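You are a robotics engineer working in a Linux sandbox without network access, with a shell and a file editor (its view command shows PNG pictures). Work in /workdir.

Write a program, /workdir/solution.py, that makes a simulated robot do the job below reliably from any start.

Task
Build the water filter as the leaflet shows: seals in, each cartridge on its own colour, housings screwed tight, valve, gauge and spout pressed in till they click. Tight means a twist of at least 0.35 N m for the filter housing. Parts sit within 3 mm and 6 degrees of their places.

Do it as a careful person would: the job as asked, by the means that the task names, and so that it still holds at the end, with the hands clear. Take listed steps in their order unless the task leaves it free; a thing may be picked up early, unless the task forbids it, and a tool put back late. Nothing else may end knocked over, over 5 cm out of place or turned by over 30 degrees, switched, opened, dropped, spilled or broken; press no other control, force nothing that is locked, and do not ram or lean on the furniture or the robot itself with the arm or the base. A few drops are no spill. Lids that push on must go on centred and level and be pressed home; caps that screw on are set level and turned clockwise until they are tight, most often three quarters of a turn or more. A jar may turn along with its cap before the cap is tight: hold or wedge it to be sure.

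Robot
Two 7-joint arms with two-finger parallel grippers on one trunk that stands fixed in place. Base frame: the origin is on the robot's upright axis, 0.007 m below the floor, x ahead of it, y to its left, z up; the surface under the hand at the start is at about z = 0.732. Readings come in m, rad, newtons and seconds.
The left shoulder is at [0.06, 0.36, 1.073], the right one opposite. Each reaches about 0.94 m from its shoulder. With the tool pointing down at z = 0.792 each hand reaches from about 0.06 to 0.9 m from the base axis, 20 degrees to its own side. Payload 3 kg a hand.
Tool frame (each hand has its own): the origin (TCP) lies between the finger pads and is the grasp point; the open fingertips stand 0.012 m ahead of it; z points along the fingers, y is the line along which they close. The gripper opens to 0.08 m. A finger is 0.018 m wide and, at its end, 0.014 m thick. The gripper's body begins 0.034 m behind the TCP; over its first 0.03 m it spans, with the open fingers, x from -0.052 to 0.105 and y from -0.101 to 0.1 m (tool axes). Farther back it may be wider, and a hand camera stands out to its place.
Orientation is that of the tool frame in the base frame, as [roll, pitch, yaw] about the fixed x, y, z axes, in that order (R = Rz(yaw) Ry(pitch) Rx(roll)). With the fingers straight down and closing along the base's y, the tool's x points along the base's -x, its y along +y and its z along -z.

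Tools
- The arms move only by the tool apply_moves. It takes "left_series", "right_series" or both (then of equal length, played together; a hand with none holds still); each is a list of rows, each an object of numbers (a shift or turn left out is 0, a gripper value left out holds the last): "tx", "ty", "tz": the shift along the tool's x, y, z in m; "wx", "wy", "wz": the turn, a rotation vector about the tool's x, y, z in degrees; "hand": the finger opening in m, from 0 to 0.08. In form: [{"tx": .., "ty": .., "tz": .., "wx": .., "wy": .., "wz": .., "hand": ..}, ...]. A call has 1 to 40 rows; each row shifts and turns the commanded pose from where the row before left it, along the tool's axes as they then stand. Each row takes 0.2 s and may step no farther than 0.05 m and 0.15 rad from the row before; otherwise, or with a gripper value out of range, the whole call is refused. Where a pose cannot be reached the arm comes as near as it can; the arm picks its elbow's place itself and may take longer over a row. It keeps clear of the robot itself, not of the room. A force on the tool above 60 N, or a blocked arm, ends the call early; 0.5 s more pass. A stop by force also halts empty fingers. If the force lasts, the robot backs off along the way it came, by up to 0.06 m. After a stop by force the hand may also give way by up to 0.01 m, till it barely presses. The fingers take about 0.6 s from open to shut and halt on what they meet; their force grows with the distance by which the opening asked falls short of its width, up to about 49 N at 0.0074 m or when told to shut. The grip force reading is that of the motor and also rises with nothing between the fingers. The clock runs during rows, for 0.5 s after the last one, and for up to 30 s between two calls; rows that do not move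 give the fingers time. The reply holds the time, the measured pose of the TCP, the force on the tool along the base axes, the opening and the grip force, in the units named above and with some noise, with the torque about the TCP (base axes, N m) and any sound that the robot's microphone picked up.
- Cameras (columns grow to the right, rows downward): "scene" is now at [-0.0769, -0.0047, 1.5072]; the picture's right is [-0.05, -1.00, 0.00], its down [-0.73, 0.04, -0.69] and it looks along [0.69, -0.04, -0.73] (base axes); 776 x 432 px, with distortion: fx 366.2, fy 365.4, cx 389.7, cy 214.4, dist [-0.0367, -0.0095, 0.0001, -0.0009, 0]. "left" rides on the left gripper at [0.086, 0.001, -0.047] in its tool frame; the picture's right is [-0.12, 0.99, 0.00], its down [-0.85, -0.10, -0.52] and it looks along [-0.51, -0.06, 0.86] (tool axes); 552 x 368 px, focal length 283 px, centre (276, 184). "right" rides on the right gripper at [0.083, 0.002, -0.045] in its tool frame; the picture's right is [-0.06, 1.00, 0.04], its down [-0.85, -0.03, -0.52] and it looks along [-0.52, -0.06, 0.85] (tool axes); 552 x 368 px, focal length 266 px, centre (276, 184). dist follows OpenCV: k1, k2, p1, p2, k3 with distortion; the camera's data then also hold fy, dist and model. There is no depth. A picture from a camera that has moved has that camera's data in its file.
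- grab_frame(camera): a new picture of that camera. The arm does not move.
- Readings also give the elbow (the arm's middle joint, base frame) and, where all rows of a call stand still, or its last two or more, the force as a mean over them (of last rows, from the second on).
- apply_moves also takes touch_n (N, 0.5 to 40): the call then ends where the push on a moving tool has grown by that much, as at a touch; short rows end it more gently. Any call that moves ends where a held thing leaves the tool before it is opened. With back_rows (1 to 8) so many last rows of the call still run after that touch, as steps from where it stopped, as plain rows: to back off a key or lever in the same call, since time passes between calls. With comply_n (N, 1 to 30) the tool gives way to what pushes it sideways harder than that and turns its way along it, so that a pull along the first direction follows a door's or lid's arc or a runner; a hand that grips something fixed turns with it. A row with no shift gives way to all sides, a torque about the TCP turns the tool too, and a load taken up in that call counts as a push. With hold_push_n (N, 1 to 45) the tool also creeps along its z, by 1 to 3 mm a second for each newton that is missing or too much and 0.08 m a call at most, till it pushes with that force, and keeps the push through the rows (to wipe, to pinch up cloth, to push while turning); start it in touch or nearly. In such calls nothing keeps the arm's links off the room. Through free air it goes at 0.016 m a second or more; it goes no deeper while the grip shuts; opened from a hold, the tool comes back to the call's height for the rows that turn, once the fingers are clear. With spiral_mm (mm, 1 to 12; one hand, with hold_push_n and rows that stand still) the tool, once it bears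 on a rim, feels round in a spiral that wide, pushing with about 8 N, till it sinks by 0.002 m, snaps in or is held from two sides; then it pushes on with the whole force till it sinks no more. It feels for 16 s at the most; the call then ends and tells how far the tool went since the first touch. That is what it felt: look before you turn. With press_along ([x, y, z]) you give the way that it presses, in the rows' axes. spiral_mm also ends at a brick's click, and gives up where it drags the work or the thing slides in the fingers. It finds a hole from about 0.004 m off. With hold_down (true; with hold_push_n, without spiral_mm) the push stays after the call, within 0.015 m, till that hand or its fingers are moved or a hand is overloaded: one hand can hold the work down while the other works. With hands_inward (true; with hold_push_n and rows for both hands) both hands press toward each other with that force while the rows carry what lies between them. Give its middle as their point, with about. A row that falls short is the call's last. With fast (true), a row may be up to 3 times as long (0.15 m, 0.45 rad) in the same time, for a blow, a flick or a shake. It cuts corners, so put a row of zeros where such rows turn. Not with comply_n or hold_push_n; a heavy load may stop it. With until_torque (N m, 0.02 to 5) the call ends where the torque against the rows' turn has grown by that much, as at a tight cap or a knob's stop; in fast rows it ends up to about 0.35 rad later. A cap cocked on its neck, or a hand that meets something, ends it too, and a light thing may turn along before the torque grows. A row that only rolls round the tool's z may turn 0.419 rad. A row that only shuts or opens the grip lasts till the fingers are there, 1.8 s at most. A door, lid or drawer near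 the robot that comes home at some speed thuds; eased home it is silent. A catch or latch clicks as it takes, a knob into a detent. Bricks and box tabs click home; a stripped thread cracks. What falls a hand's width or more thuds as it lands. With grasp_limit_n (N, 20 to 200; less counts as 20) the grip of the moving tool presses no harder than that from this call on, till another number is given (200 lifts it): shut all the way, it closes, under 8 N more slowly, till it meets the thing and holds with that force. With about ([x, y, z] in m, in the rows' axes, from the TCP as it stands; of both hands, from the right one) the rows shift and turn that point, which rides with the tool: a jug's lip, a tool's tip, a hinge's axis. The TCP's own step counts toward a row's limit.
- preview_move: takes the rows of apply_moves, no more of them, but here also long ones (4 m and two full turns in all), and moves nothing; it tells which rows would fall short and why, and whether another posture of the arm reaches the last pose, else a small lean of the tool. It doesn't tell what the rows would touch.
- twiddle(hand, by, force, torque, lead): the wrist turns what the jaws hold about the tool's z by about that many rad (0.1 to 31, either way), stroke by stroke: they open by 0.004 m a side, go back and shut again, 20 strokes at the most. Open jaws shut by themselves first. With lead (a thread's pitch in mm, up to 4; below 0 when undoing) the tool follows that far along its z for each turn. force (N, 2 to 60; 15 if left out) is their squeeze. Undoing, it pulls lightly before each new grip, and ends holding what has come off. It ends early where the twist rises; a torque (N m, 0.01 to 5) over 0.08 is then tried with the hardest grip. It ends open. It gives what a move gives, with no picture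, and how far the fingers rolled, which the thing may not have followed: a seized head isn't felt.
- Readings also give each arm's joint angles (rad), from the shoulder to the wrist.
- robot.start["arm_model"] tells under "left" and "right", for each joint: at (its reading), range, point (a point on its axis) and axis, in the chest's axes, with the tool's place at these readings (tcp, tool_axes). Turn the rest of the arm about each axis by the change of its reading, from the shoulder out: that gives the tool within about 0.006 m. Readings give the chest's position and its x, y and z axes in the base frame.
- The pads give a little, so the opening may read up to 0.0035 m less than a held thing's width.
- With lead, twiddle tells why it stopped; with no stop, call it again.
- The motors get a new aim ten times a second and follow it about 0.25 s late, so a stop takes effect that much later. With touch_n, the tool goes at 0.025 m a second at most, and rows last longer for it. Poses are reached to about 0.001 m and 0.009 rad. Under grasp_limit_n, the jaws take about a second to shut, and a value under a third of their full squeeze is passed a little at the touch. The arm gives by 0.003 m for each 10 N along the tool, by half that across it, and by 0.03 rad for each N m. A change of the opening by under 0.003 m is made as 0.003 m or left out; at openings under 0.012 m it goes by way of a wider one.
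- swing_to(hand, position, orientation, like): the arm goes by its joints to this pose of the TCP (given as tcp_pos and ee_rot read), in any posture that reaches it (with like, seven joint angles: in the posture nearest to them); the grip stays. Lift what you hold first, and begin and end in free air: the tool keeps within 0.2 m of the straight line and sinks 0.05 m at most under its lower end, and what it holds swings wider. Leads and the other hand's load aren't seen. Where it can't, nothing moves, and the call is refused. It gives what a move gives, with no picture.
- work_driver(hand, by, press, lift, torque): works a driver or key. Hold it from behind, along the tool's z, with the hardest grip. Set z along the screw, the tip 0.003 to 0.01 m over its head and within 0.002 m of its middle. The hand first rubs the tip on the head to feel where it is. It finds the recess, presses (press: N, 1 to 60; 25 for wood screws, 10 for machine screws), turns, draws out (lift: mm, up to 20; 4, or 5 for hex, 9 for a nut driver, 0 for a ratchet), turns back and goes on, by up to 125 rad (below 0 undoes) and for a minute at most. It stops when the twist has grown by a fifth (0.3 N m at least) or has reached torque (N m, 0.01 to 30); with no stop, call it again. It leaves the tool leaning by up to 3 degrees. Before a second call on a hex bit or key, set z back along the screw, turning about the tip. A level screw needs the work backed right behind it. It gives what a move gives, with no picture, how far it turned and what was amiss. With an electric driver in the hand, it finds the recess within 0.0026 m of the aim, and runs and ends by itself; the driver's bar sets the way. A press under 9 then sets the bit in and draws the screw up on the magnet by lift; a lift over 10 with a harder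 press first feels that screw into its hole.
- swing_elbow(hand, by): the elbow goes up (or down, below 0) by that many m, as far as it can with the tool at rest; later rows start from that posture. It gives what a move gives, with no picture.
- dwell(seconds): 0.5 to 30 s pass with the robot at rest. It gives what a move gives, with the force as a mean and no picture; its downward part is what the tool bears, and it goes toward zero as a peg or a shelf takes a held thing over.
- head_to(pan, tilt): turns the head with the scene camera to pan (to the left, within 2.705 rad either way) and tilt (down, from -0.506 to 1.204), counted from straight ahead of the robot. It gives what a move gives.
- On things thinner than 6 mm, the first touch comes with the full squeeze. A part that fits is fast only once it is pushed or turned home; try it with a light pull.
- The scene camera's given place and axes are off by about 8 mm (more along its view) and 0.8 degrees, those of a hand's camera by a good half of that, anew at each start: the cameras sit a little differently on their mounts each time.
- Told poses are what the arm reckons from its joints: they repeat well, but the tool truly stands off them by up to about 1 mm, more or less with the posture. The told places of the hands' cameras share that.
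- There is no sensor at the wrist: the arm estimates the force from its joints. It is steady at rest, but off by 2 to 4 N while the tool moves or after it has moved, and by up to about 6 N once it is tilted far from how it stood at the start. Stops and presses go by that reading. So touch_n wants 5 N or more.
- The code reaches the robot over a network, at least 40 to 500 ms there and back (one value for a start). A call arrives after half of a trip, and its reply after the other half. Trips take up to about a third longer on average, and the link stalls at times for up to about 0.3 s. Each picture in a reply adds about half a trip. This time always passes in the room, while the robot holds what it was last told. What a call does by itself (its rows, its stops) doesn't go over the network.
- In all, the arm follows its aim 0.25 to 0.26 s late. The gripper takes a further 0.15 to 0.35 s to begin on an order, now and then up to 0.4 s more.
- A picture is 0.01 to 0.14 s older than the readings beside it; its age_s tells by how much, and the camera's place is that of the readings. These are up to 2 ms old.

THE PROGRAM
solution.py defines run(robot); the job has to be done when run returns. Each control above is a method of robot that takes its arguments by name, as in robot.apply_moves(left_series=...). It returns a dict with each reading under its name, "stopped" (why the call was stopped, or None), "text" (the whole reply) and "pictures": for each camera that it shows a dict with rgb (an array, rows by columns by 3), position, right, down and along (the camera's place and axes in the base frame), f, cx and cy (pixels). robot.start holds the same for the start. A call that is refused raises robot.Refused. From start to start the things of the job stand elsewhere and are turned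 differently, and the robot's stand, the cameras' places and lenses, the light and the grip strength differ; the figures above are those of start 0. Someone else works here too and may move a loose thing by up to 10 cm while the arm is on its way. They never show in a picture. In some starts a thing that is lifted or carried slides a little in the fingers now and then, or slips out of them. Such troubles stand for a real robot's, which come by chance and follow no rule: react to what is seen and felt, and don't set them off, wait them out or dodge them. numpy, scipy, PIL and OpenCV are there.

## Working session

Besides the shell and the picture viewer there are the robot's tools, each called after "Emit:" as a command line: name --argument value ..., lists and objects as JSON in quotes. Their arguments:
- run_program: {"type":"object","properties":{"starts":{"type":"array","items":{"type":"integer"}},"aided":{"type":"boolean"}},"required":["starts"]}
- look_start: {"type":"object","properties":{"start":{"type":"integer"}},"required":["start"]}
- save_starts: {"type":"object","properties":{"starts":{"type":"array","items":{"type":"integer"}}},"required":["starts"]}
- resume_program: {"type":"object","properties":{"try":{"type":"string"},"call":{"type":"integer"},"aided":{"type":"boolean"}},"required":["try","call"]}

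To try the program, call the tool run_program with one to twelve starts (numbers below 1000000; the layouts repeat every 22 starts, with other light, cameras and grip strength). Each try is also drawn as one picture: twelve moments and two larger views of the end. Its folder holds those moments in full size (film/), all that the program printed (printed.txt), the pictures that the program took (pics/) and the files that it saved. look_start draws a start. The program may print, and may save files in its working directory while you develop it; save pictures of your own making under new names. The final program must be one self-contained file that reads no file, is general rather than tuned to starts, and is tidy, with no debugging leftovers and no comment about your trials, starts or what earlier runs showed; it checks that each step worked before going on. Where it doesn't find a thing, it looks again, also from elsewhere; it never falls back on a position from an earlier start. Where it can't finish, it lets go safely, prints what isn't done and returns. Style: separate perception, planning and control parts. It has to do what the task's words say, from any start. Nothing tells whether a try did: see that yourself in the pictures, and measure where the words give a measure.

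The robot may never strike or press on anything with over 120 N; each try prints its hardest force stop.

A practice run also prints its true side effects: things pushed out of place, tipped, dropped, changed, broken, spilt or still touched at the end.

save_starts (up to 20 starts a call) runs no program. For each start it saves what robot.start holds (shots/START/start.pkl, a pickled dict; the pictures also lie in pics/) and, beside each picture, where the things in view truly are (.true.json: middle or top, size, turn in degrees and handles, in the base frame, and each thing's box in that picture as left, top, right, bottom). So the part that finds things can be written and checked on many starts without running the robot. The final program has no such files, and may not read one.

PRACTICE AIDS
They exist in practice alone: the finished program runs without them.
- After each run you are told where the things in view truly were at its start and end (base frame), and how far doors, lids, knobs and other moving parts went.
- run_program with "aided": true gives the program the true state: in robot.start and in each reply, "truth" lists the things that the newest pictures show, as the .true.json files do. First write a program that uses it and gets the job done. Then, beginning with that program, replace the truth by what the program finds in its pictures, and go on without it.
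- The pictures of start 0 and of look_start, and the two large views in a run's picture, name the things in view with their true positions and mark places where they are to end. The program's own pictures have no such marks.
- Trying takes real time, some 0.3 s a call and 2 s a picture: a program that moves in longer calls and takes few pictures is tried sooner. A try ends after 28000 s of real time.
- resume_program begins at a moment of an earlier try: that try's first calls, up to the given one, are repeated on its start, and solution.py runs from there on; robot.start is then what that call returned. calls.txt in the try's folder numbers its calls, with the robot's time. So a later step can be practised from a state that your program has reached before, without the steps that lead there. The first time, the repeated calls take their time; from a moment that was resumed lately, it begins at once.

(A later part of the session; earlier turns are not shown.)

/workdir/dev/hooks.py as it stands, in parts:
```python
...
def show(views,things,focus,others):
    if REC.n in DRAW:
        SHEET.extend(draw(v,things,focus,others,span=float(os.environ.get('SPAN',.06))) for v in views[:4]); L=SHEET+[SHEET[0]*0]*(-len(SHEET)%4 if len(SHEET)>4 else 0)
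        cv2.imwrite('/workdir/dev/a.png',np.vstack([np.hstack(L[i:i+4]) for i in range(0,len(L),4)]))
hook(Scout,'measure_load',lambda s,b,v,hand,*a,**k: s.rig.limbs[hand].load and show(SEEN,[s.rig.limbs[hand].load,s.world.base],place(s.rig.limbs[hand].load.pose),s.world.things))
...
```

```bash
cd /workdir && cat src/g_views.py
```

```text
# ======================================================================================
# Perception
# ======================================================================================

OPPONENT = np.array([[0.2, 0.2, 0.2], [0.9, -0.9, 0], [-0.45, -0.45, 0.9]], np.float32)


def ramp(values, low, high):
    return np.clip((values - low) / (high - low), 0, 1)


def sample(image, pixels):
    """An image's values at pixel positions; zero outside it."""
    pixels = pixels.astype(np.float32)
    return cv2.remap(image, pixels[..., 0], pixels[..., 1], cv2.INTER_LINEAR)


def backdrop(light, plain):
    """The table's brightness across a picture, followed smoothly from its usual value over the plain pixels."""
    values, level = light[::6, ::6], 0.0
    for tolerance, blur in ((0.4, 40), (0.25, 20), (0.15, 10)):
        weight = (plain[::6, ::6] * np.exp(-((values - level) / tolerance) ** 2)).astype(np.float32)
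        level = level + ndimage.gaussian_filter(weight * (values - level), blur) / (ndimage.gaussian_filter(weight, blur) + 0.04)
    return cv2.resize(level, light.shape[::-1])


def camera_pose(picture):
    return pose_from_axes(picture["position"], [picture["right"], picture["down"], picture["along"]])


@dataclass(eq=False)
class Camera:
    """A hand's camera: its told pose on the tool, its true pose in the told one, and the table's colour as it sees it."""
    mount: np.ndarray
    pose: np.ndarray = field(default_factory=lambda: np.eye(4))
    grey: np.ndarray = None


class View:
    """A picture with its camera's geometry and the parts of it that the robot covers."""

    def __init__(self, picture, camera, balls):
        self.picture, self.camera, self.balls = picture, camera, balls
        self.rgb, self.told = picture["rgb"], camera_pose(picture)
        self.focal, self.centre = picture["f"], np.array([picture["cx"], picture["cy"]]) - 0.5
        self.lens = np.array([[self.focal, 0, self.centre[0]], [0, self.focal, self.centre[1]], [0, 0, 1]])

    @property
    def pose(self):
        return self.told @ self.camera.pose

    def project(self, points):
        """Pixel positions and depths."""
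        local = apply(inverse(self.pose), points)
        depth = np.maximum(local[..., 2], 1e-4)
        return self.focal * local[..., :2] / depth[..., None] + self.centre, depth

    @cached_property
    def cover(self):
        """The depth at which the robot blocks each pixel."""
        cover = np.full(self.rgb.shape[:2], 9.0, np.float32)
        pixels, depths = self.project(self.balls[:, :3])
        for index in np.argsort(-depths):
            if depths[index] > max(1.3 * self.balls[index, 3], 0.03):
                slant = np.hypot(1, norm(pixels[index] - self.centre) / self.focal)
                radius = self.focal * (self.balls[index, 3] + 3 * MM) / depths[index] * min(slant, 1.4)
                cv2.circle(cover, tuple(int(value) for value in pixels[index]), int(radius), float(depths[index]), -1)
        cover[:3], cover[-3:], cover[:, :3], cover[:, -3:] = 0, 0, 0, 0
        return cover

    def shows(self, points):
        """Tells for each point whether it lies in the picture, with nothing of the robot before it."""
        pixels, depth = self.project(points)
        column, line = np.moveaxis(np.clip(pixels.round(), 0, np.array(self.cover.shape[::-1]) - 1).astype(int), -1, 0)
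        return self.cover[line, column] > depth

    @cached_property
    def balanced(self):
        """The picture scaled so that the table is about 1 in each channel."""
        return cv2.GaussianBlur((self.rgb / self.camera.grey).astype(np.float32), (0, 0), 0.7)

    @cached_property
    def tone(self):
        return self.balanced @ OPPONENT.T

    @cached_property
    def colours(self):
        """For each colour, how much each pixel looks like it."""
        red, green, blue = np.moveaxis(np.log(self.balanced + 0.08), -1, 0)
        warm, cool, light = red - green, blue - green, np.log(self.balanced.mean(-1) + 0.02)
        chroma = np.hypot(warm, cool)
        reddish = ramp(np.minimum(warm, warm + cool), 0.2, 0.55)
        rough = cv2.morphologyEx(light, cv2.MORPH_GRADIENT, np.ones((3, 3)))
        light = light - backdrop(light, (chroma < 0.08) & (rough < 0.12))
        white = ramp(chroma, 0.3, 0.15) * ramp(light, 0.03, 0.55)
        shaded = ramp(chroma, 0.25, 0.15) * ramp(light, -0.45, -0.2) * ramp(cv2.blur(warm, (3, 3)), 0.025, 0.075)
        return {"table": ramp(chroma, 0.16, 0.08) * ramp(np.abs(light + 0.1), 0.5, 0.35) * ramp(rough, 0.25, 0.15),
                "white": np.maximum(white, 0.45 * shaded),
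                "paper": cv2.morphologyEx(white, cv2.MORPH_CLOSE, np.ones((15, 15))),
                "black": ramp(chroma, 0.4, 0.2) * ramp(light, -0.08, -0.7),
                "blue": ramp(cool - warm, 0.25, 0.7),
                "clear": ramp(cool - warm, 0.03, 0.13),
                "red": reddish,
                "orange": ramp(warm - cool, 0.6, 1.0) * ramp(warm, 0.28, 0.4) * (1 - reddish),
                "wood": ramp(np.minimum(warm, -cool), 0.05, 0.16) * ramp(warm - cool, 1.1, 0.8),
                "brass": ramp(-cool, 0.1, 0.35) * ramp(warm, 0, 0.1),
                "metal": ramp(chroma, 0.3, 0.15) * ramp(rough, 0.15, 0.5)}

    def flattened(self, image, grid, height):
        """An image of this view laid onto a level grid."""
        local = inverse(self.pose)[:3] @ np.array([[0, grid.step, grid.low[0]], [grid.step, 0, grid.low[1]], [0, 0, height], [0, 0, 1]])
        flat = cv2.warpPerspective(image, self.lens @ local, grid.shape[::-1], flags=cv2.INTER_LINEAR | cv2.WARP_INVERSE_MAP)
        lines, columns = np.ogrid[:grid.shape[0], :grid.shape[1]]
        flat[local[2, 0] * columns + local[2, 1] * lines + local[2, 2] < 0.02] = 0
        return flat

    def rays(self, columns, lines):
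        """The rays through pixels, each as long as it takes to reach a depth of one."""
        local = np.stack([columns - self.centre[0], lines - self.centre[1], np.full(lines.shape, self.focal)], -1)
        return local.reshape(-1, 3) @ self.pose[:3, :3].T / self.focal

    def scene(self, things, stride=4):
        """For each pixel the depth of the known thing that it shows, and the number of that thing's colour."""
        lines, columns = np.mgrid[:self.rgb.shape[0]:stride, :self.rgb.shape[1]:stride] + (stride - 1) / 2
        depth, colours = (values.reshape(lines.shape).repeat(stride, 0).repeat(stride, 1)[:self.rgb.shape[0], :self.rgb.shape[1]]
                          for values in cast(things, place(self.pose), self.rays(columns, lines)))
        return np.minimum(depth, self.cover).astype(np.float32), colours.astype(np.uint8)

    def pixels_of(self, thing, others):
        """Evenly spread pixels at which the thing should show: their lines and columns, and the colours due there."""
        corners = self.project(apply(thing.pose, thing.kind.corners))[0]
        low, high = np.clip([corners.min(0), corners.max(0)], 0, self.cover.shape[::-1]).astype(int)
        stride = max(1, int(np.sqrt(np.prod(high - low) / 900)))
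        lines, columns = np.mgrid[low[1]:high[1]:stride, low[0]:high[0]:stride].reshape(2, -1)
        eye, rays = place(self.pose), self.rays(columns, lines)
        depth, colours = cast([thing], eye, rays, thing)
        shown = np.nonzero(depth < self.cover[lines, columns])[0]
        shown = shown[depth[shown] <= cast(others, eye, rays[shown], thing)[0]]
        return lines[shown], columns[shown], colours[shown], stride ** 2


@dataclass
class Outline:
    """Points on a thing's visible edges, with their tangents, the colours on both sides and the edges' own colours."""
    points: np.ndarray
    tangents: np.ndarray
    sides: np.ndarray
    colours: np.ndarray

    def __getitem__(self, chosen):
        return Outline(self.points[chosen], self.tangents[chosen], self.sides[chosen], self.colours[chosen])

    @property
    def changes(self):
        """How the tone should change across each edge."""
        return (TONES[self.sides[:, 0]] - TONES[self.sides[:, 1]]) @ OPPONENT.T


def outline(thing, eye, step, others=()):
    pieces = [solid.contour(apply(inverse(thing.pose), eye), step) for solid in thing.looks]
    points, tangents = map(np.vstack, zip(*pieces))
    points, tangents = apply(thing.pose, points), tangents @ thing.pose[:3, :3].T
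    colours = np.repeat([COLOURS.index(solid.colour) for solid in thing.looks], [len(piece[0]) for piece in pieces])
    rays = points - eye
    across = 0.35 * MM * unit(np.cross(tangents, rays))
    depth, sides = cast({thing, *others}, eye, np.vstack([rays + across, rays - across]), thing)
    visible = depth.reshape(2, -1).max(0) > 1 - 1.2 * MM / norm(rays)
    return Outline(points, tangents, sides.reshape(2, -1).T, colours)[visible]


@dataclass
class Match:
    """An outline's points with the edges that a view shows near them."""
    view: View
    thing: Thing
    points: np.ndarray
    edges: np.ndarray
    normals: np.ndarray
    lengths: np.ndarray
    strengths: np.ndarray
    colours: np.ndarray

    def errors(self):
        """By how many pixels each point misses its edge, and how that changes when the point moves."""
        pixels, depth = self.view.project(apply(self.thing.pose, self.points))
        outward = ((pixels - self.view.centre) * self.normals).sum(1)
        slopes = np.column_stack([self.view.focal * self.normals, -outward]) / depth[:, None]
        return ((pixels - self.edges) * self.normals).sum(1), slopes @ self.view.pose[:3, :3].T


def match(thing, view, reach, others):
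    """Looks across a thing's outline, as far as the reach, for the edges that suit it best; None if it does not show."""
    eye = place(view.pose)
    scale = view.focal / norm(thing.middle - eye)
    if not view.shows(apply(thing.pose, thing.kind.balls[:, :3])).any():
        return None
    step = max(3.5 / scale, thing.kind.reach / 30)
    line = outline(thing, eye, step, others)
    line = line[view.shows(line.points)]
    if len(line.points) < 6:
        return None
    pixels, _ = view.project(line.points)
    along = view.project(line.points + step * line.tangents)[0] - pixels
    lengths, along = norm(along), unit(along)
    normals = along[:, ::-1] * (1, -1)
    window = np.clip(reach * scale, 1.5, 30)
    offsets = np.arange(-np.ceil(2 * window) - 2, np.ceil(2 * window) + 3) / 2
    strip = pixels[:, None] + offsets[:, None] * normals[:, None]
    profile = sum(sample(view.tone, strip + side * along[:, None]) for side in (-1, 0, 1)) / 3
    change = profile[:, 2:] - profile[:, :-2]
    size = norm(change)
    suits = np.einsum("nsc,nc->ns", unit(change), unit(line.changes))
    shady = 0.5 if thing.kind.mark.colour == "white" else 0.15
    suits = np.where(norm(line.changes)[:, None] > 0.1, shady + (1 - shady) * ramp(suits, 0.0, 0.8), 0.8)
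    strength = (np.tanh(size / (profile[:, 1:-1, 0] + 0.25) / 0.09) * suits)[:, 1:-1]
    peaks = (size[:, 1:-1] >= size[:, 2:]) & (size[:, 1:-1] >= size[:, :-2])
    best = (peaks * strength * np.exp(-(offsets[2:-2] / window) ** 2)).argmax(1)
    rows = np.arange(len(best))
    before, at, after = (size[rows, best + shift] for shift in range(3))
    offset = offsets[best + 2] + 0.5 * np.clip(0.5 * (before - after) / np.minimum(before - 2 * at + after, -1e-9), -1, 1)
    return Match(view, thing, apply(inverse(thing.pose), line.points), pixels + offset[:, None] * normals, normals, lengths,
                 (peaks * strength)[rows, best], line.colours)


class Unknown:
    """A thing or a camera whose pose is in doubt: by so much along and about the given axes."""

    def __init__(self, owner, shifts, turns, frame=None):
        self.owner, self.first, self.change = owner, owner.pose, np.zeros(6)
        self.doubt = np.concatenate([np.broadcast_to(shifts, 3) * MM, np.broadcast_to(turns, 3) * DEG])
        self.frame = frame if frame is not None else np.eye(4) if isinstance(owner, Camera) else pose(owner.middle)

    def slopes(self, found, slopes):
        """How a match's errors change with this pose."""
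        if self.owner is found.thing:
            frame, sign = self.frame @ pose(self.change[:3]), 1
        else:
            frame, sign = found.view.told, -(self.owner is found.view.camera)
        levers = apply(found.thing.pose, found.points) - place(frame)
        return sign * np.hstack([slopes @ frame[:3, :3], np.cross(levers, slopes) @ frame[:3, :3]])

    def changed(self, change):
        return self.frame @ pose(change[..., :3], rotation(change[..., 3:])) @ inverse(self.frame) @ self.first

    def move(self, step):
        self.change += step
        self.owner.pose = self.changed(self.change)


def on_table(thing, shift=8.0, turn=10.0, height=0.7, tilt=0.1):
    return Unknown(thing, (shift, shift, height), (tilt, tilt, turn))


def fit(unknowns, views, others, reach=6 * MM):
    """Moves things and cameras till the things' outlines lie on the edges in the views."""
    things = [unknown.owner for unknown in unknowns if isinstance(unknown.owner, Thing)]
    stiffness = np.concatenate([unknown.doubt for unknown in unknowns]) ** -2
    for window in np.geomspace(reach, 1.0 * MM, 3 + int(2 * np.log(reach / MM))):
        matches = list(filter(None, (match(thing, view, window, [*things, *others]) for thing in things for view in views)))
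        if not matches:
            return
        errors, slopes, weights, widths = [], [], [], []
        for found in matches:
            error, slope = found.errors()
            errors.append(error)
            slopes.append(np.hstack([unknown.slopes(found, slope) for unknown in unknowns]))
            weights.append(found.strengths * found.lengths / (4 + found.lengths.sum() / 120))
            widths.append(np.full(len(error), 0.4 + 0.3 * window * found.view.focal / norm(found.thing.middle - place(found.view.pose))))
        errors, slopes, weights, widths = map(np.concatenate, (errors, slopes, weights, widths))
        change, step = np.concatenate([unknown.change for unknown in unknowns]), np.zeros(len(stiffness))
        for softness in (3, 2, 1.5, 1, 1, 1):
            weighted = slopes.T * (weights / (1 + ((errors + slopes @ step) / (softness * widths)) ** 2) ** 2)
            step = -np.linalg.solve(weighted @ slopes + np.diag(stiffness), weighted @ errors + stiffness * change)
        for unknown, part in zip(unknowns, step.reshape(-1, 6)):
            unknown.move(part)


def slide(thing, views, others, step, counts):
    """Shifts a thing by up to so many steps along each axis, to where its outline best parts the colours; tells how well."""
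    shifts = step * (np.indices(2 * np.array(counts) + 1).reshape(3, -1, 1).T[0] - counts)[:, None]
    met, shown = np.zeros((2, len(shifts)))
    for view in views:
        if view.shows(thing.middle):
            eye = place(view.pose)
            line = outline(thing, eye, thing.kind.reach / 8, others)
            line = line[line.sides[:, 0] != line.sides[:, 1]]
            if len(line.points):
                across = max(0.8 * step, norm(thing.middle - eye) / view.focal) * unit(np.cross(line.tangents, line.points - eye))
                one, two = (sample(view.tone, view.project(line.points + side * across + shifts)[0]) for side in (1, -1))
                change = np.einsum("snc,nc->sn", one - two, unit(line.changes)) / (one[..., 0] + two[..., 0] + 0.5)
                seen = view.shows(line.points + shifts)
                met, shown = met + (np.tanh(change / 0.07) * seen).sum(1), shown + seen.sum(1)
    scores = met / (shown + 60)
    thing.pose = shifted(thing.pose, shifts[scores.argmax(), 0])
    return max(scores.max(), 0)


def sheen(thing, frames, views, others, width):
    """For poses near a chrome thing's own, how well its outline parts streaky metal from a calmer background."""
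    met, count, metal = np.zeros(len(frames)), 0, COLOURS.index("metal")
    steps, weights = width * mm(-3.6, -2.2, -0.8, 0.8, 2.2, 3.6), (0.3, 0.3, 1, -0.6, -0.4)
    for view in views:
        eye = place(view.pose)
        line = outline(thing, eye, 5 * MM, others)
        line = line[((line.sides == metal).sum(1) == 1) & view.shows(line.points)]
        if len(line.points):
            outward = unit(np.cross(line.tangents, line.points - eye)) * np.where(line.sides[:, 1:] == metal, 1, -1)
            points = apply(frames @ inverse(thing.pose), np.vstack(line.points[:, None] + steps[:, None] * outward[:, None]))
            light = sample(np.log(view.tone[..., 0] + 0.1), view.project(points)[0]).reshape(len(frames), -1, len(steps))
            met, count = met + (np.tanh(np.abs(np.diff(light)) / 0.12) @ weights).sum(1), count + len(line.points)
    return met / (count + 40)


def fit_chrome(unknown, views, others):
    """Moves a held chrome thing to the pose with the best sheen, among ever closer random guesses.

    It counts as having slid between the pads only where that fits clearly better.
    """
    thing, random, best = unknown.owner, np.random.default_rng(0), np.zeros((1, 6))
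    for scatter, width in ((1, 1.6), (0.35, 1.3), (0.14, 1), (0.05, 1)):
        seeds = np.vstack([best, np.zeros((5, 6))])
        guesses = np.vstack([best, random.choice(seeds, 3000) + scatter * random.standard_t(5, (3000, 6))])
        frames, squares = unknown.changed(guesses * unknown.doubt), guesses ** 2
        scores = sheen(thing, frames, views, others, width) - 0.004 * squares.sum(1) - 0.04 * np.tanh(2 * squares[:, ::2].sum(1))
        best, thing.pose = guesses[np.argsort(-scores)[:25]], frames[scores.argmax()]


def fit_resting(thing, views, others, reach=6 * MM, **doubt):
    """Fits a thing that rests at a known height; that may give a little in the fit, for the cameras' own errors."""
    height = thing.middle[2]
    fit([on_table(thing, **{"tilt": thing.kind.wobble, **doubt})], views, others, reach)
    thing.pose = raised(thing.pose, height - thing.middle[2])


def in_view(thing, views, others):
    """Tells whether enough of a thing's outline should show in the views to judge by."""
    return sum(len(found.points) for found in filter(None, (match(thing, view, MM, others) for view in views))) > 15


def support(thing, views, others):
    """The share of a thing's outline, colour by colour, that lies on edges in the views; less if little of it shows."""
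    shown, met, extent = np.zeros(len(COLOURS)), np.zeros(len(COLOURS)), 0.0
    for found in filter(None, (match(thing, view, 1.5 * MM, others) for view in views)):
        scale = found.view.focal / norm(thing.middle - place(found.view.pose))
        close = np.exp(-0.5 * (found.errors()[0] / (0.6 + 0.2 * thing.kind.grain * scale)) ** 2)
        np.add.at(shown, found.colours, found.lengths)
        np.add.at(met, found.colours, found.lengths * found.strengths * close)
        extent += found.lengths.sum() / scale
    weights = np.sqrt(shown)
    return (weights * met / (shown + 3)).sum() / (weights.sum() + 1e-9) * np.tanh(extent / (3 * thing.kind.reach))


def likeness(thing, views, others):
    """How well the views show, colour by colour, the thing's colours where they are due."""
    shown, met = np.zeros((2, len(COLOURS)))
    for view in views:
        lines, columns, colours, area = view.pixels_of(thing, others)
        for colour in set(colours):
            values = view.colours[COLOURS[colour]][lines, columns][colours == colour]
            shown[colour] += area * len(values)
            met[colour] += area * ramp(values, 0, 0.5).sum()
    weights = shown ** 0.3
    return np.exp((weights * np.log((met + 2) / (shown + 4) + 0.05)).sum() / (weights.sum() + 1e-9)) - 0.05


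def credit(thing, views, others):
    """How far the views bear out that the thing is there: about 0.1 where it isn't and 0.6 where it is."""
    return support(thing, views, others) * likeness(thing, views, others)


def dial_turn(gauge, views):
    """By how much a gauge's needle and scale are turned from where its pose has them; None if they do not show clearly."""
    angles, scores = wrap(circle(360)), np.zeros(360)
    shifts = Grid(mm(-1.5, -1.5), mm(1.6, 1.6), 0.3 * MM).points(0).reshape(-1, 1, 1, 3)
    marks = apply(gauge.pose, apply(turned(EZ, angles), DIAL_MARKS) + shifts)
    for view in views:
        if view.shows(marks[0, ::30]).all() and angle_between(place(view.pose) - gauge.middle, gauge.pose[:3, 2]) < 55 * DEG:
            green = sample(view.balanced[..., 1], view.project(marks)[0].reshape(len(shifts), -1, 2))
            green = green.reshape(marks.shape[:-1]).mean(-1).min(0)
            scores += 1 - green / np.median(green)
    best = scores.argmax()
    rival = scores[np.abs(wrap(angles - angles[best])) > 15 * DEG].max()
    return angles[best] if scores[best] > 1.15 * rival + 0.01 else None


def table_colour(views, height):
    points = Grid((0.42, -0.4), (0.85, 0.35), 0.01).points(height).reshape(-1, 3)
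    return np.median(np.vstack([view.rgb[tuple(view.project(points[view.shows(points)])[0].astype(int).T[::-1])] for view in views]), 0)
```

```bash
cd /workdir && cat src/c_things.py src/f_world.py
```

```text
# ======================================================================================
# Models: the things
# ======================================================================================

DOWN = np.diag([-1.0, 1.0, -1.0, 1.0])

# Red, green and blue as multiples of the table's.
PALETTE = {"table": (1, 1, 1), "white": (2.1, 2.05, 2.1), "black": (0.35, 0.35, 0.35), "blue": (0.55, 0.85, 1.55),
           "red": (1.4, 0.6, 0.6), "orange": (1.7, 1.0, 0.5), "wood": (1.5, 1.15, 0.88), "brass": (1.35, 1.05, 0.55),
           "paper": (1.8, 1.75, 1.75), "clear": (1, 1, 1), "metal": (0.65, 0.65, 0.65)}
COLOURS, TONES = list(PALETTE), np.array(list(PALETTE.values()))


def post(z0, z1, radius, colour, x=0, y=0, bore=0, rims=(-1, 1)):
    """An upright cylinder, given in millimetres."""
    return Cylinder(mm(x, y, z0), mm(x, y, z1), radius * MM, colour, bore * MM, rims)


def lying(tilt, height, roll=0.0):
    """The pose of a thing that lies with its axis tipped towards +x and its origin at the given height."""
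    return pose(height * EZ) @ turned(EY, tilt) @ turned(EZ, roll)


@dataclass(eq=False)
class Grasp:
    """The tool's pose on a thing. To take a flat thing it aims lower by the sink, so that the fingertips touch down."""
    frame: np.ndarray
    width: float
    opening: float
    cost: float = 0.0
    sink: float = 0.0

    @property
    def tilt(self):
        return angle_between(self.frame[:3, 2], -EZ)

    @property
    def release(self):
        """The opening at which the fingers just let go."""
        return min(self.width + 8 * MM, 2.05 * self.width, MAX_OPENING)


def grasps_at(point, width, turns, tilts, short=0.0, cost=0.0, play=9, lean=0):
    """Grasps whose fingers close level round a point; in millimetres and degrees.

    At no turn they close along y. A tilt takes the hand away from the thing's z axis, and it stays short of that axis.
    A lean turns all of this about x.
    """
    centre = pose(mm(*point)) @ turned(EX, lean * DEG)
    return [Grasp(centre @ turned(EZ, turn * DEG) @ pose(np.sign(tilt) * short * MM * EX) @ turned(EY, tilt * DEG) @ DOWN,
                  width * MM, min((width + 2 * play) * MM, MAX_OPENING), cost + 0.3 * abs(tilt * DEG))
            for turn, tilt in itertools.product(turns, tilts)]


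def both_ways(*values):
    return sorted({sign * value for value in values for sign in (-1, 1)})


def wall_grasps():
    """Pinches on a seal's wall, with the lowest corner of the fingers level with its underside."""
    result = []
    for side, tilt in itertools.product((-1, 1), np.array(both_ways(0, 12, 24, 36)) * DEG):
        corner = 7 * np.tanh(tilt / (15 * DEG))
        height = 0.8 + (9 - abs(corner)) * abs(np.sin(tilt))
        frame = pose(mm(0, side * 25.5, height)) @ turned(EY, tilt) @ DOWN @ pose(mm(corner, 0, -12))
        result.append(Grasp(frame, 6 * MM, 16 * MM, 8 * tilt ** 2, 1.8 * MM))
    return result


def valve_grasps(turns, tilts, **options):
    """Grasps between the end of the valve's outlet and the far side of its body."""
    result = []
    for turn in turns:
        across = heading((turn % 180 + 90) * DEG)
        outlet, body = np.array([-24, 5.5 * np.sign(across[1].round(6)), 0]), -9 * across
        result += grasps_at((outlet + body) / 2 + 36 * EZ, (outlet - body) @ across, (turn,), tilts, play=7, **options)
    return result


@dataclass(eq=False)
class Kind:
    """What a thing looks like, how it may rest on the table and how it may be held. Its origin is at its foot."""
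    name: str
    solids: list
    rests: list
    holds: list = field(default_factory=list)
    round: bool = False
    usual: int = 2
    wobble: float = 0.01
    bulk: list = field(default_factory=list)
    gleams: list = field(default_factory=list)

    def __post_init__(self):
        self.rests = [shifted(rest, -apply(rest, self.middle) * (1, 1, 0)) for rest in self.rests]

    @cached_property
    def balls(self):
        return np.vstack([solid.balls() for solid in self.solids])

    @cached_property
    def middle(self):
        return (self.balls[:, :3].min(0) + self.balls[:, :3].max(0)) / 2

    @cached_property
    def corners(self):
        points, radii = self.balls[:, :3], self.balls[:, 3:]
        return np.array(list(itertools.product(*zip((points - radii).min(0), (points + radii).max(0)))))

    @cached_property
    def reach(self):
        return (norm(self.balls[:, :3] - self.middle) + 1.5 * self.balls[:, 3]).max()

    @cached_property
    def mark(self):
        """The solid whose colour tells most."""
        return min(self.solids, key=lambda solid: solid.colour == "white")

    @cached_property
    def grain(self):
        """How finely it has to be searched for."""
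        return max(2.5 * MM, self.reach / 28)

    def distance(self, points):
        return np.min([solid.distance(points) for solid in self.solids + self.bulk], axis=0)

    def lowest(self, frame):
        """The height of its lowest point."""
        return min(solid.lowest(frame) for solid in self.solids)

    def room(self, balls):
        return (self.distance(balls[..., :3]) - balls[..., 3]).min(-1)

    @cached_property
    def grasps(self):
        """The holds at which nothing but the pads touches the thing."""
        return [grasp for grasp in self.holds
                if self.room(carried(grasp.frame, finger_balls(grasp.width + 3 * MM))) > -1.2 * MM
                and self.room(carried(grasp.frame, finger_balls(grasp.release))) > 1.1 * MM
                and self.room(carried(grasp.frame, np.vstack([PALM_BALLS, CAMERA_BALLS]))) > 3 * MM]

    def spins(self, frame, count=72):
        """All poses that mean the same for this kind."""
        return frame @ turned(EZ, circle(count if self.round else 1))


SOCKETS = {"black": mm(0, 22, 0), "white": mm(-86, 22, 0), "orange": mm(86, 22, 0)}
PORTS = {"valve": mm(-115, -44, 0), "gauge": mm(-43, -44, 0), "spout": mm(115, -44, 0)}
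COLLAR_TOP, REST_TOP, HOUSING_HEIGHT = mm(42, 14, 128)


def base_solids():
    solids = [RoundedBox(mm(-134.5, -63.5, 4), mm(134.5, 63.5, 28), 4 * MM, "white")]
    for colour, (x, y, _) in SOCKETS.items():
        solids += [post(28, 42, 36, "white", x / MM, y / MM, bore=31.3, rims=(1,)), post(28, 47.5, 6.2, colour, x / MM, y / MM)]
    return solids + [post(28, 44, 10.8, colour, x / MM, y / MM) for colour, (x, y, _) in zip(("blue", "black", "metal"), PORTS.values())]


def spout_solids(colour, share=1.0, y=0.0):
    bend = [mm(30 - 30 * np.cos(angle), y, 121.5 + 30 * np.sin(angle)) for angle in np.linspace(0, np.pi, 9)]
    line = [mm(0, y, 48), *bend, mm(60, y, 113)]
    return ([post(0, 18, 4.75 * share, colour, y=y), post(18, 48, 9 * share, colour, y=1.5 * y)]
            + [Cylinder(a, b, 4.5 * MM * share, colour, rims=()) for a, b in zip(line, line[1:])])


def bend_grasps():
    """Grasps from the side all round the spout's bend, for when it lies flat."""
    return [replace(grasp, frame=pose(mm(30, 0, 121.5)) @ turned(EY, angle * DEG) @ grasp.frame) for angle in range(0, 181, 30)
            for grasp in grasps_at((-30, 0, 0), 9, (90, 270), both_ways(70, 90, 110), short=9, cost=1 + angle / 60)]


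ALL_ROUND = range(0, 360, 30)
ANY_TILT = both_ways(0, 10, 20, 30, 42, 54, 66, 78, 90)
SOME_TILT = both_ways(20, 30, 42, 54, 66)
STEEP_TILT = both_ways(42, 54, 66, 78, 90, 105, 120)
FROM_BELOW = both_ways(105, 120, 135, 148)

BASE = Kind("base", base_solids(), [np.eye(4)],
            [grasp for x in (0, -86, 86) for grasp in
             grasps_at((x, 22, 44), 72, range(0, 360, 15), both_ways(0, 12, 24, 36), cost=abs(x) / 100)]
            + [grasp for port in PORTS.values() for grasp in
               grasps_at(port / MM + 45 * EZ, 21.6, range(0, 360, 20), both_ways(0, 18, 36), cost=2.5)])
SEAL = Kind("seal", [post(0, 4, 28.5, "red", bore=22.5)], [pose(REST_TOP * EZ), np.eye(4)], wall_grasps(), round=True)
CARTRIDGES = {colour: Kind(f"{colour} cartridge", [post(0, 100, 19.5, colour, bore=7)], [np.eye(4), lying(np.pi / 2, 19.5 * MM)],
                           grasps_at((0, 0, 86), 39, (0,), ANY_TILT, play=12)
                           + grasps_at((0, 0, 92), 39, (0,), STEEP_TILT, short=9, cost=0.8)
                           + grasps_at((0, 0, 60), 39, (0,), STEEP_TILT, cost=0.3, play=12)
                           + grasps_at((0, 0, 12), 39, (0,), FROM_BELOW, cost=2, play=12), round=True, usual=1)
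              for colour in SOCKETS}
HOUSING = Kind("housing", [post(108, 126.5, 28.3, "blue"), post(126.5, 128, 26.5, "blue", rims=()),
                           post(12, 15, 28.7, "blue", bore=27.5), post(0, 108, 28.5, "clear", rims=(-1,))],
               [lying(np.pi / 2, 28.7 * MM), np.eye(4), lying(np.pi, HOUSING_HEIGHT)],
               grasps_at((0, 0, 119), 58, (0,), ANY_TILT, short=2, play=11)
               + [grasp for height in (95, 70) for grasp in
                  grasps_at((0, 0, height), 57.4, (0,), STEEP_TILT, short=6, cost=0.2, play=11)]
               + [grasp for height in (30, 12) for grasp in
                  grasps_at((0, 0, height), 57.4, (0,), FROM_BELOW, short=4, cost=2.2 - height / 40, play=11)], round=True)
VALVE = Kind("valve", [post(0, 18, 4.75, "white"), post(18, 45, 9, "white"), Box(mm(-16, -3.5, 46), mm(7, 3.5, 53), "blue"),
                       Cylinder(mm(-24, 0, 35), mm(-7, 0, 35), 5.5 * MM, "white", rims=(-1,))],
             [lying(np.pi / 2, 9 * MM, side * np.pi / 2) for side in (-1, 1)] + [lying(np.pi / 2, 9 * MM)],
             grasps_at((0, 0, 36), 18, (0, 180), ANY_TILT) + grasps_at((0, 0, 36), 18, (0, 180), STEEP_TILT, short=6.5, cost=0.2)
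             + valve_grasps((90, 270), ANY_TILT, cost=0.2) + valve_grasps((90, 270), STEEP_TILT, short=6.5, cost=0.3)
             + grasps_at((0, 0, 36), 18, both_ways(17, 163), SOME_TILT, cost=0.6)
             + valve_grasps(both_ways(60, 75, 105, 120), SOME_TILT, cost=0.9) + valve_grasps(both_ways(48, 132), SOME_TILT, cost=3)
             + valve_grasps((90, 270), both_ways(135, 148), short=6.5, cost=0.8)
             + grasps_at((0, 0, 6), 9.5, (0, 90, 180, 270), both_ways(78, 90) + FROM_BELOW, short=6.5, cost=0.8, play=7)
             + [grasp for side in (-1, 1) for grasp in
                grasps_at((0, -7 * side, 26.5), 53, (0, 180), both_ways(0, 15, 30, 45, 58), cost=1.5, play=7, lean=90 * side)])
GAUGE = Kind("gauge", [post(25, 43, 17, "black"), post(43, 43.5, 15.3, "white", rims=(1,)), post(0, 18, 4.75, "brass"),
                       post(18, 25, 7.6, "brass")],
             [lying(66 * DEG, 4.3 * MM), lying(np.pi / 2, 17 * MM), lying(np.pi, 43.5 * MM)],
             grasps_at((0, 0, 36), 34, (0,), ANY_TILT + both_ways(105, 120))
             + grasps_at((0, 0, 35), 34, (0,), STEEP_TILT, short=6, cost=0.4, play=6)
             + grasps_at((0, 0, 26), 34, (0,), both_ways(122, 135, 147), short=4, cost=1, play=7)
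             + grasps_at((0, -22, 34), 18.5, (0, 180), both_ways(0, 15, 30), short=6, cost=1, play=7, lean=90), round=True)
DIAL_MARKS = mm(0, 0, 43.5) + MM * np.vstack([np.arange(2, 11)[:, None] * heading(210 * DEG),
                                              11.8 * heading(np.arange(-30, 211, 30) * DEG)])
SPOUT = Kind("spout", spout_solids("metal"),
             [lying(tilt * DEG, height * MM, side * roll * DEG) for tilt, height, roll in
              ((92.5, 11, 88.5), (101.5, 37, 87), (80, 5, 90), (92.5, 33, 88.5), (92.5, 11, 113), (104, 37, 113)) for side in (-1, 1)],
             [grasp for turn, cost in ((0, 0), (180, 1.5)) for grasp in
              grasps_at((0, 0, 127), 9, (turn,), both_ways(0, 15, 30, 45), cost=cost)]
             + grasps_at((0, 0, 112), 9, ALL_ROUND, STEEP_TILT, cost=0.4)
             + grasps_at((0, 0, 36), 18, ALL_ROUND, STEEP_TILT, short=7, cost=0.4) + bend_grasps(),
             gleams=[spout_solids("white", 0.48, y) for y in both_ways(2.7)])
BLOCK = Kind("block", [Box(mm(-22, -100, 4), mm(22, 100, 22), "wood"), Box(mm(-30, -100, 0), mm(30, 100, 4), "wood")], [np.eye(4)])
SPOUT_IN_BLOCK = turned(EZ, circle(2)) @ pose(mm(-1, 70, 6.5)) @ turned(EY, 3 * DEG)
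REST = Kind("rest", [Box(mm(-125, -12.5, 0), mm(125, 12.5, 14), "wood")], [np.eye(4)])
BOARD = pose(mm(0, -96, 1)) @ turned(EX, -29.5 * DEG)
LEAFLET = Kind("leaflet", [Box(mm(-210, 0, 0), mm(210, 2, 303), "paper", BOARD),
                           Box(mm(-210, -94, 0), mm(210, 96, 2), "paper")], [np.eye(4)],
               bulk=[Box(mm(-140, -30, 0), mm(140, 0, 240), "paper", pose(mm(0, 96, 0)) @ turned(EX, 10 * DEG)),
                     Box(mm(-210, -94, 0), mm(210, 96, 12), "paper")])
UNSEEN = Kind("space not yet seen", [Box((0.22, -0.9, 0), (1.4, 0.9, 0.29), "clear")], [np.eye(4)])


@dataclass(eq=False)
class Thing:
    kind: Kind
    pose: np.ndarray

    @property
    def middle(self):
        return apply(self.pose, self.kind.middle)

    @property
    def looks(self):
        """The solids that show. Of chrome that lies flat, only the gleam along its top does."""
        up = self.pose[2, 1]
        return self.kind.gleams[int(up > 0)] if self.kind.gleams and abs(up) > 0.8 else self.kind.solids

    def overlaps(self, thing):
        if thing.kind is self.kind and norm(thing.middle - self.middle) < 0.65 * self.kind.reach:
            return True
        balls = carried(inverse(thing.pose) @ self.pose, self.kind.balls)
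        return np.mean(thing.kind.distance(balls[:, :3]) < np.maximum(balls[:, 3] - 8 * MM, 0.5 * MM)) > 0.12


@dataclass(eq=False)
class Seat:
    """Where a part belongs on the base.

    The heights are those of its foot: at the end, at rest by itself, surely inside, at the entry, and clear of everything.
    """
    name: str
    kind: Kind
    spot: np.ndarray
    home: float
    loose: float
    inside: float
    mouth: float
    clear: float

    def frame(self, base, height):
        return base.pose @ pose(self.spot + height * EZ)

    def distance(self, base, thing):
        """How far a thing's middle is from this seat's axis."""
        return norm((thing.middle - place(self.frame(base, 0)))[:2])

    def holds(self, base, part, leeway=1.0):
        """Tells whether a part stands upright in this seat, at whatever depth."""
        miss = inverse(self.frame(base, 0)) @ part.pose
        return norm(miss[:2, 3]) < 3.2 * MM * leeway and angle_between(miss[:3, 2], EZ) < 6 * DEG * leeway


FITTINGS = (VALVE, GAUGE, SPOUT)
SEATS = [*(Seat(f"seal at the {colour} spigot", SEAL, spot, *mm(28, 41.5, 100, 43, 100)) for colour, spot in SOCKETS.items()),
         *(Seat(f"{colour} cartridge", CARTRIDGES[colour], spot, *mm(28, 28, 39, 50, 135)) for colour, spot in SOCKETS.items()),
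         *(Seat(f"housing at the {colour} spigot", HOUSING, spot, *mm(32, 38, 38.5, 41, 150)) for colour, spot in SOCKETS.items()),
         *(Seat(kind.name, kind, PORTS[kind.name], *mm(28, 30, 36, 44, clear)) for kind, clear in zip(FITTINGS, (100, 100, 165)))]
HANDLE, SPOUT_PORT = (next(seat for seat in SEATS if seat.kind is kind) for kind in (HOUSING, SPOUT))


class World:
    """What is known of the table and the things on it."""

    def __init__(self, table):
        self.table, self.things, self.clutter, self.extent = table, [], None, None
        self.mounted = {}

    def all_of(self, *kinds):
        return [thing for thing in self.things if thing.kind in kinds]

    def loose(self, kind):
        return [thing for thing in self.all_of(kind) if thing not in self.mounted]

    def forget(self, thing):
        self.things = [known for known in self.things if known is not thing]

    @property
    def base(self):
        return self.all_of(BASE)[0]

    def set_table(self, height):
        """Corrects the table's height, and with it that of all things."""
        for thing in self.things:
            thing.pose = raised(thing.pose, height - self.table)
        self.table = height

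    def mount(self, thing):
        """From now on the thing goes wherever the base goes."""
        self.mounted[thing] = inverse(self.base.pose) @ thing.pose

    def move_base(self, frame):
        self.base.pose = frame
        self.follow_base()

    def follow_base(self):
        for thing, frame in self.mounted.items():
            thing.pose = self.base.pose @ frame

    def mark_extent(self):
        """Notes the area between the things as a part of the table that is surely there."""
        self.extent = Delaunay(np.vstack([apply(thing.pose, thing.kind.corners)[:, :2] for thing in self.things]))

    def on_table(self, points):
        """Tells for each point whether it lies well within the known part of the table."""
        return (self.extent.find_simplex((points[..., None, :] + 0.04 * heading(circle(8)))[..., :2]) >= 0).all(-1)

    def ground_distance(self, points, table=True):
        """Distance from the low things that have no model, and from the table."""
        height = points[..., 2] - self.table
        distance = height if table else np.full(height.shape, np.inf)
        return distance if self.clutter is None else np.minimum(distance, self.clutter.distance(points, height))

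    def visible(self, points, eyes, balls, slack):
        """Tells for each point whether nothing known hides it from its eye; slack is the depth to which it may lie in a body."""
        depth, _ = cast(self.things, eyes, points - eyes)
        return (depth > 1 - slack / norm(points - eyes)) & ~hidden_by_balls(eyes, points, balls)


def cast(things, eyes, rays, through=None):
    """For each ray the parameter at which it meets the first solid, and the number of that solid's colour.

    The rays pass through the clear parts of one thing only.
    """
    eyes, along = np.broadcast_to(eyes, rays.shape), unit(rays)
    depth, colour = np.full(len(rays), np.inf), np.zeros(len(rays), int)
    for thing in things:
        offset = thing.middle - eyes
        near = np.nonzero((offset * offset).sum(1) - (offset * along).sum(1) ** 2 < thing.kind.reach ** 2)[0]
        local = inverse(thing.pose)
        origin, ray = apply(local, eyes[near]), rays[near] @ local[:3, :3].T
        for solid in thing.looks if len(near) else ():
            if solid.colour != "clear" or thing is not through:
                hit = solid.first_hit(origin, ray)
                first = hit < depth[near]
                depth[near[first]], colour[near[first]] = hit[first], COLOURS.index(solid.colour)
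    return depth, colour
```

```bash
cd /workdir && ls runs/054_start227/pics/*.png | xargs -n1 basename | tr '\n' ' '; echo; cat runs/054_start227/pics/678_right.json; echo; awk '{printf "%s:%s:%s ", $1,$2,substr($4,1,2)}' runs/054_start227/calls.txt | tail -c 3800; cat dev/replay.py | head -30
```

```text
000_left.png 000_right.png 000_scene.png 006_left.png 009_left.png 013_left.png 016_left.png 020_left.png 023_right.png 026_right.png 028_right.png 030_right.png 033_right.png 036_right.png 038_right.png 041_right.png 047_left.png 050_left.png 053_left.png 066_right.png 074_left.png 075_right.png 078_left.png 079_right.png 085_right.png 092_right.png 095_right.png 099_right.png 106_left.png 107_right.png 110_left.png 111_right.png 117_right.png 124_right.png 128_right.png 132_right.png 145_left.png 146_right.png 148_left.png 149_right.png 151_left.png 152_right.png 158_right.png 165_right.png 167_right.png 171_right.png 177_left.png 178_right.png 181_left.png 182_right.png 187_right.png 189_right.png 193_right.png 203_left.png 204_right.png 207_left.png 208_right.png 213_right.png 215_right.png 218_right.png 228_left.png 229_right.png 232_left.png 233_right.png 238_right.png 240_right.png 244_right.png 255_left.png 256_right.png 258_left.png 259_right.png 261_left.png 262_right.png 273_right.png 299_right.png 300_left.png 303_right.png 304_left.png 307_right.png 308_left.png 311_right.png 312_left.png 315_right.png 317_right.png 323_right.png 335_left.png 336_right.png 338_left.png 339_right.png 350_right.png 353_right.png 355_right.png 358_right.png 361_left.png 363_left.png 365_left.png 368_left.png 370_left.png 373_right.png 375_right.png 377_right.png 379_right.png 381_right.png 385_left.png 387_left.png 389_left.png 393_right.png 396_right.png 398_right.png 400_right.png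 402_right.png 404_right.png 407_right.png 409_right.png 412_right.png 416_left.png 418_left.png 421_left.png 424_right.png 426_right.png 428_right.png 432_left.png 442_right.png 443_left.png 445_right.png 446_left.png 457_right.png 460_right.png 463_right.png 466_left.png 468_left.png 470_left.png 472_left.png 474_left.png 476_left.png 478_left.png 480_left.png 483_right.png 485_right.png 487_right.png 489_right.png 491_right.png 495_right.png 498_right.png 501_right.png 504_left.png 506_left.png 508_left.png 510_left.png 512_left.png 514_left.png 516_left.png 518_left.png 521_right.png 523_right.png 525_right.png 527_right.png 530_right.png 533_right.png 536_right.png 539_right.png 542_left.png 544_left.png 546_left.png 548_left.png 550_left.png 552_left.png 554_left.png 557_left.png 560_right.png 562_right.png 564_right.png 566_right.png 568_right.png 571_right.png 573_right.png 575_right.png 578_left.png 580_left.png 583_left.png 585_left.png 587_left.png 589_left.png 591_left.png 593_left.png 596_right.png 598_right.png 600_right.png 602_right.png 604_right.png 607_right.png 610_right.png 614_right.png 617_left.png 619_left.png 621_left.png 623_left.png 625_left.png 627_left.png 629_left.png 631_left.png 634_right.png 636_right.png 638_right.png 640_right.png 642_right.png 646_right.png 648_right.png 650_right.png 653_left.png 655_left.png 657_left.png 659_left.png 661_left.png 663_left.png 665_left.png 667_left.png 670_right.png 672_right.png 674_right.png 676_right.png 678_right.png 
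{"position": [0.5038, -0.2531, 1.1335], "right": [-0.641, 0.6881, 0.3401], "down": [0.7289, 0.6846, -0.0112], "along": [-0.2404, 0.2407, -0.9404], "f": 265.9, "cx": 276.0, "cy": 184.0, "age_s": 0.042}
49:695.9:gr 350:711.9:sw 351:714.0:sw 352:717.0:sw 353:717.1:gr 354:722.0:sw 355:722.1:gr 356:726.5:sw 357:726.6:gr 358:739.6:sw 359:739.7:gr 360:745.1:sw 361:745.2:gr 362:748.5:sw 363:748.6:gr 364:761.0:sw 365:761.1:gr 366:765.6:sw 367:765.7:gr 368:767.4:sw 369:769.5:sw 370:769.6:gr 371:784.1:sw 372:787.2:sw 373:790.9:sw 374:791.0:gr 375:797.6:sw 376:797.6:gr 377:802.9:sw 378:803.0:gr 379:811.6:sw 380:815.2:sw 381:815.2:gr 382:818.0:sw 383:818.1:gr 384:823.0:sw 385:823.0:gr 386:836.3:ap 387:838.8:sw 388:841.2:sw 389:841.3:gr 390:844.7:ap 391:846.3:ap 392:847.9:ap 393:850.6:sw 394:852.6:sw 395:854.5:sw 396:856.0:sw 397:860.4:sw 398:860.5:gr 399:860.6:gr 400:866.5:ap 401:866.6:gr 402:866.7:gr 403:869.5:ap 404:876.4:sw 405:877.4:sw 406:878.6:sw 407:881.6:ap 408:883.2:ap 409:884.4:ap 410:885.3:ap 411:888.9:sw 412:890.4:sw 413:890.4:gr 414:892.4:sw 415:892.4:gr 416:895.7:sw 417:897.2:sw 418:897.3:gr 419:899.2:sw 420:901.1:sw 421:901.2:gr 422:904.1:sw 423:904.2:gr 424:910.4:sw 425:910.4:gr 426:913.1:sw 427:913.1:gr 428:915.0:sw 429:915.1:gr 430:917.0:sw 431:917.1:gr 432:918.6:sw 433:918.7:gr 434:921.5:sw 435:921.6:gr 436:924.8:sw 437:926.8:sw 438:926.9:gr 439:928.4:sw 440:928.5:gr 441:931.0:sw 442:931.1:gr 443:932.5:sw 444:932.6:gr 445:934.9:sw 446:935.0:gr 447:953.8:sw 448:955.8:sw 449:955.9:gr 450:957.6:sw 451:958.9:sw 452:959.0:gr 453:961.2:sw 454:963.1:sw 455:963.2:gr 456:965.1:sw 457:967.3:sw 458:967.4:gr 459:972.5:sw 460:972.5:gr 461:974.7:sw 462:974.8:gr 463:979.1:sw 464:979.1:gr 465:981.2:sw 466:981.3:gr 467:983.6:sw 468:983.6:gr 469:986.0:sw 470:986.0:gr 471:987.8:sw 472:987.9:gr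 473:991.1:sw 474:993.5:sw 475:993.6:gr 476:995.6:sw 477:995.7:gr 478:997.9:sw 479:997.9:gr 480:999.2:sw 481:999.3:gr 482:1004.5:sw 483:1004.6:gr 484:1022.3:sw 485:1026.1:sw 486:1026.2:gr 487:1027.7:sw 488:1029.2:sw 489:1029.3:gr 490:1031.5:sw 491:1033.5:sw 492:1033.5:gr 493:1035.4:sw 494:1037.2:sw 495:1037.3:gr 496:1042.0:sw 497:1042.1:gr 498:1044.2:sw 499:1044.3:gr 500:1045.8:sw 501:1045.9:gr 502:1049.1:sw 503:1049.2:gr 504:1053.1:sw 505:1053.1:gr 506:1054.8:sw 507:1054.9:gr 508:1057.8:sw 509:1057.9:gr 510:1060.4:sw 511:1062.5:sw 512:1062.6:gr 513:1064.1:sw 514:1064.2:gr 515:1066.2:sw 516:1066.2:gr 517:1067.8:sw 518:1067.9:gr 519:1071.6:sw 520:1071.6:gr 521:1088.7:sw 522:1091.8:sw 523:1091.9:gr 524:1095.2:sw 525:1095.3:gr 526:1099.3:sw 527:1099.3:gr 528:1102.6:sw 529:1104.8:sw 530:1104.9:gr 531:1107.8:sw 532:1107.9:gr 533:1114.0:sw 534:1114.1:gr 535:1118.2:sw 536:1118.3:gr 537:1119.9:sw 538:1119.9:gr 539:1121.6:sw 540:1121.7:gr 541:1124.8:sw 542:1124.9:gr 543:1127.5:sw 544:1127.6:gr 545:1131.2:sw 546:1133.2:sw 547:1133.3:gr 548:1135.0:sw 549:1135.1:gr 550:1141.5:sw 551:1141.6:gr 552:1142.9:sw 553:1143.0:gr 554:1147.9:sw 555:1148.0:gr 556:1165.0:sw 557:1168.4:sw 558:1168.5:gr 559:1171.0:sw 560:1172.1:sw 561:1172.2:gr 562:1175.2:sw 563:1177.1:sw 564:1177.2:gr 565:1179.1:sw 566:1181.5:sw 567:1181.5:gr 568:1184.5:sw 569:1184.5:gr 570:1190.7:sw 571:1190.7:gr 572:1194.1:sw 573:1194.1:gr 574:1196.4:sw 575:1196.5:gr 576:1198.4:sw 577:1198.5:gr 578:1200.0:sw 579:1200.1:gr 580:1202.2:sw 581:1202.3:gr 582:1205.8:sw 583:1208.7:sw 584:1208.7:gr 585:1210.3:sw 586:1210.3:gr 587:1213.0:sw 588:1213.0:gr 589:1215.3:sw 590:1215.4:gr 591:1218.4:sw 592:1218.5:gr 593:1235.6:sw 594:1238.0:sw 595:1238.0:gr 596:1241.4:sw 597:1241.4:gr 598:1245.5:sw 599:1245.5:gr 600:1248.7:sw 601:1250.9:sw 602:1251.0:gr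 603:1253.9:sw 604:1253.9:gr 605:1260.1:sw 606:1260.2:gr 607:1262.8:sw 608:1262.9:gr 609:1265.5:sw 610:1265.6:gr 611:1267.0:sw 612:1267.1:gr 613:1269.3:sw 614:1269.3:gr 615:1271.1:sw 616:1271.2:gr 617:1274.5:sw 618:1277.5:sw 619:1277.5:gr 620:1279.0:sw 621:1279.1:gr 622:1281.6:sw 623:1281.6:gr 624:1283.2:sw 625:1283.3:gr 626:1286.1:sw 627:1286.2:gr 628:1305.3:sw 629:1308.2:sw """replay.py RUN [upto] [own]: runs the current src (or the run's own solution) against a recording; log in /tmp/replay.txt"""
import glob,sys,pickle,cv2,numpy as np
if 'own' in sys.argv:
    exec(compile(open(glob.glob(f'/workdir/runs/{sys.argv[1]}*/solution.py')[0]).read(),'own','exec'),globals())
else:
    for f in sorted(glob.glob('/workdir/src/[a-z]_*.py'))+['/workdir/dev/x_rec.py']: exec(compile(open(f).read(),f,'exec'),globals())
def records(run):
    out=[]
    with open(glob.glob(f'/workdir/runs/{run}*/rec.pkl')[0],'rb') as f:
        while True:
            try: out.append(pickle.load(f))
            except EOFError: return out
def decode(r):
    return dict(r,pictures={c:dict(p,rgb=cv2.imdecode(p['rgb'],1)) for c,p in r['pictures'].items()}) if isinstance(r,dict) and r.get('pictures') else r
class End(BaseException): pass
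class Replay:
    replay=True
    class Refused(Exception): pass
    def __init__(s,run,upto=None): s.R=records(run)[:upto]; s.start=decode(s.R[0][2]); s.i=0
    def __getattr__(s,name):
        def f(**kw):
            s.i+=1
            if s.i>=len(s.R): raise End(f'end of record at {s.i}: {name}')
            if s.R[s.i][0]!=name: raise End(f'diverged at {s.i}: {name} vs {s.R[s.i][0]}')
            if isinstance(s.R[s.i][2],str): raise s.Refused(s.R[s.i][2])
            return decode(s.R[s.i][2])
        return f
if __name__=='__main__':
    try: run(Replay(sys.argv[1],int(sys.argv[2])+1 if len(sys.argv)>2 else None))
    except End as e: print(e)
```

```bash
cd /workdir && cat > dev/pu.py <<'EOF'
"""pu.py RUN scale ncols n... : montage of the pics/ of a run without a recording"""
import sys,glob,cv2,numpy as np,os
P={int(os.path.basename(f)[:-4].split('_')[0]):f for f in glob.glob(f'/workdir/runs/{sys.argv[1]}*/pics/*.png')}
sc=float(sys.argv[2]); nc=int(sys.argv[3]); L=[]; N=[]
for n in sys.argv[4:]:
    if '-' in n: a,b=map(int,n.split('-')); N+=[i for i in sorted(P) if a<=i<=b]
    else: N.append(min(i for i in P if i>=int(n)))
for n in N:
    im=cv2.resize(cv2.imread(P[n]),None,fx=sc,fy=sc,interpolation=cv2.INTER_AREA if sc<1 else cv2.INTER_CUBIC); cv2.putText(im,str(n)+P[n].split('_')[-1][0],(4,18),0,.6,(0,255,255),2); L.append(im)
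while len(L)%nc: L.append(L[0]*0)
cv2.imwrite('/workdir/dev/a.png',np.vstack([np.hstack(L[i:i+nc]) for i in range(0,len(L),nc)]))
EOF
python dev/pu.py 054_start227 0.6 4 299 300 311 312 335 336 338 339 350 353 355 442 443 445 446 457
```

```text
(no output)
```

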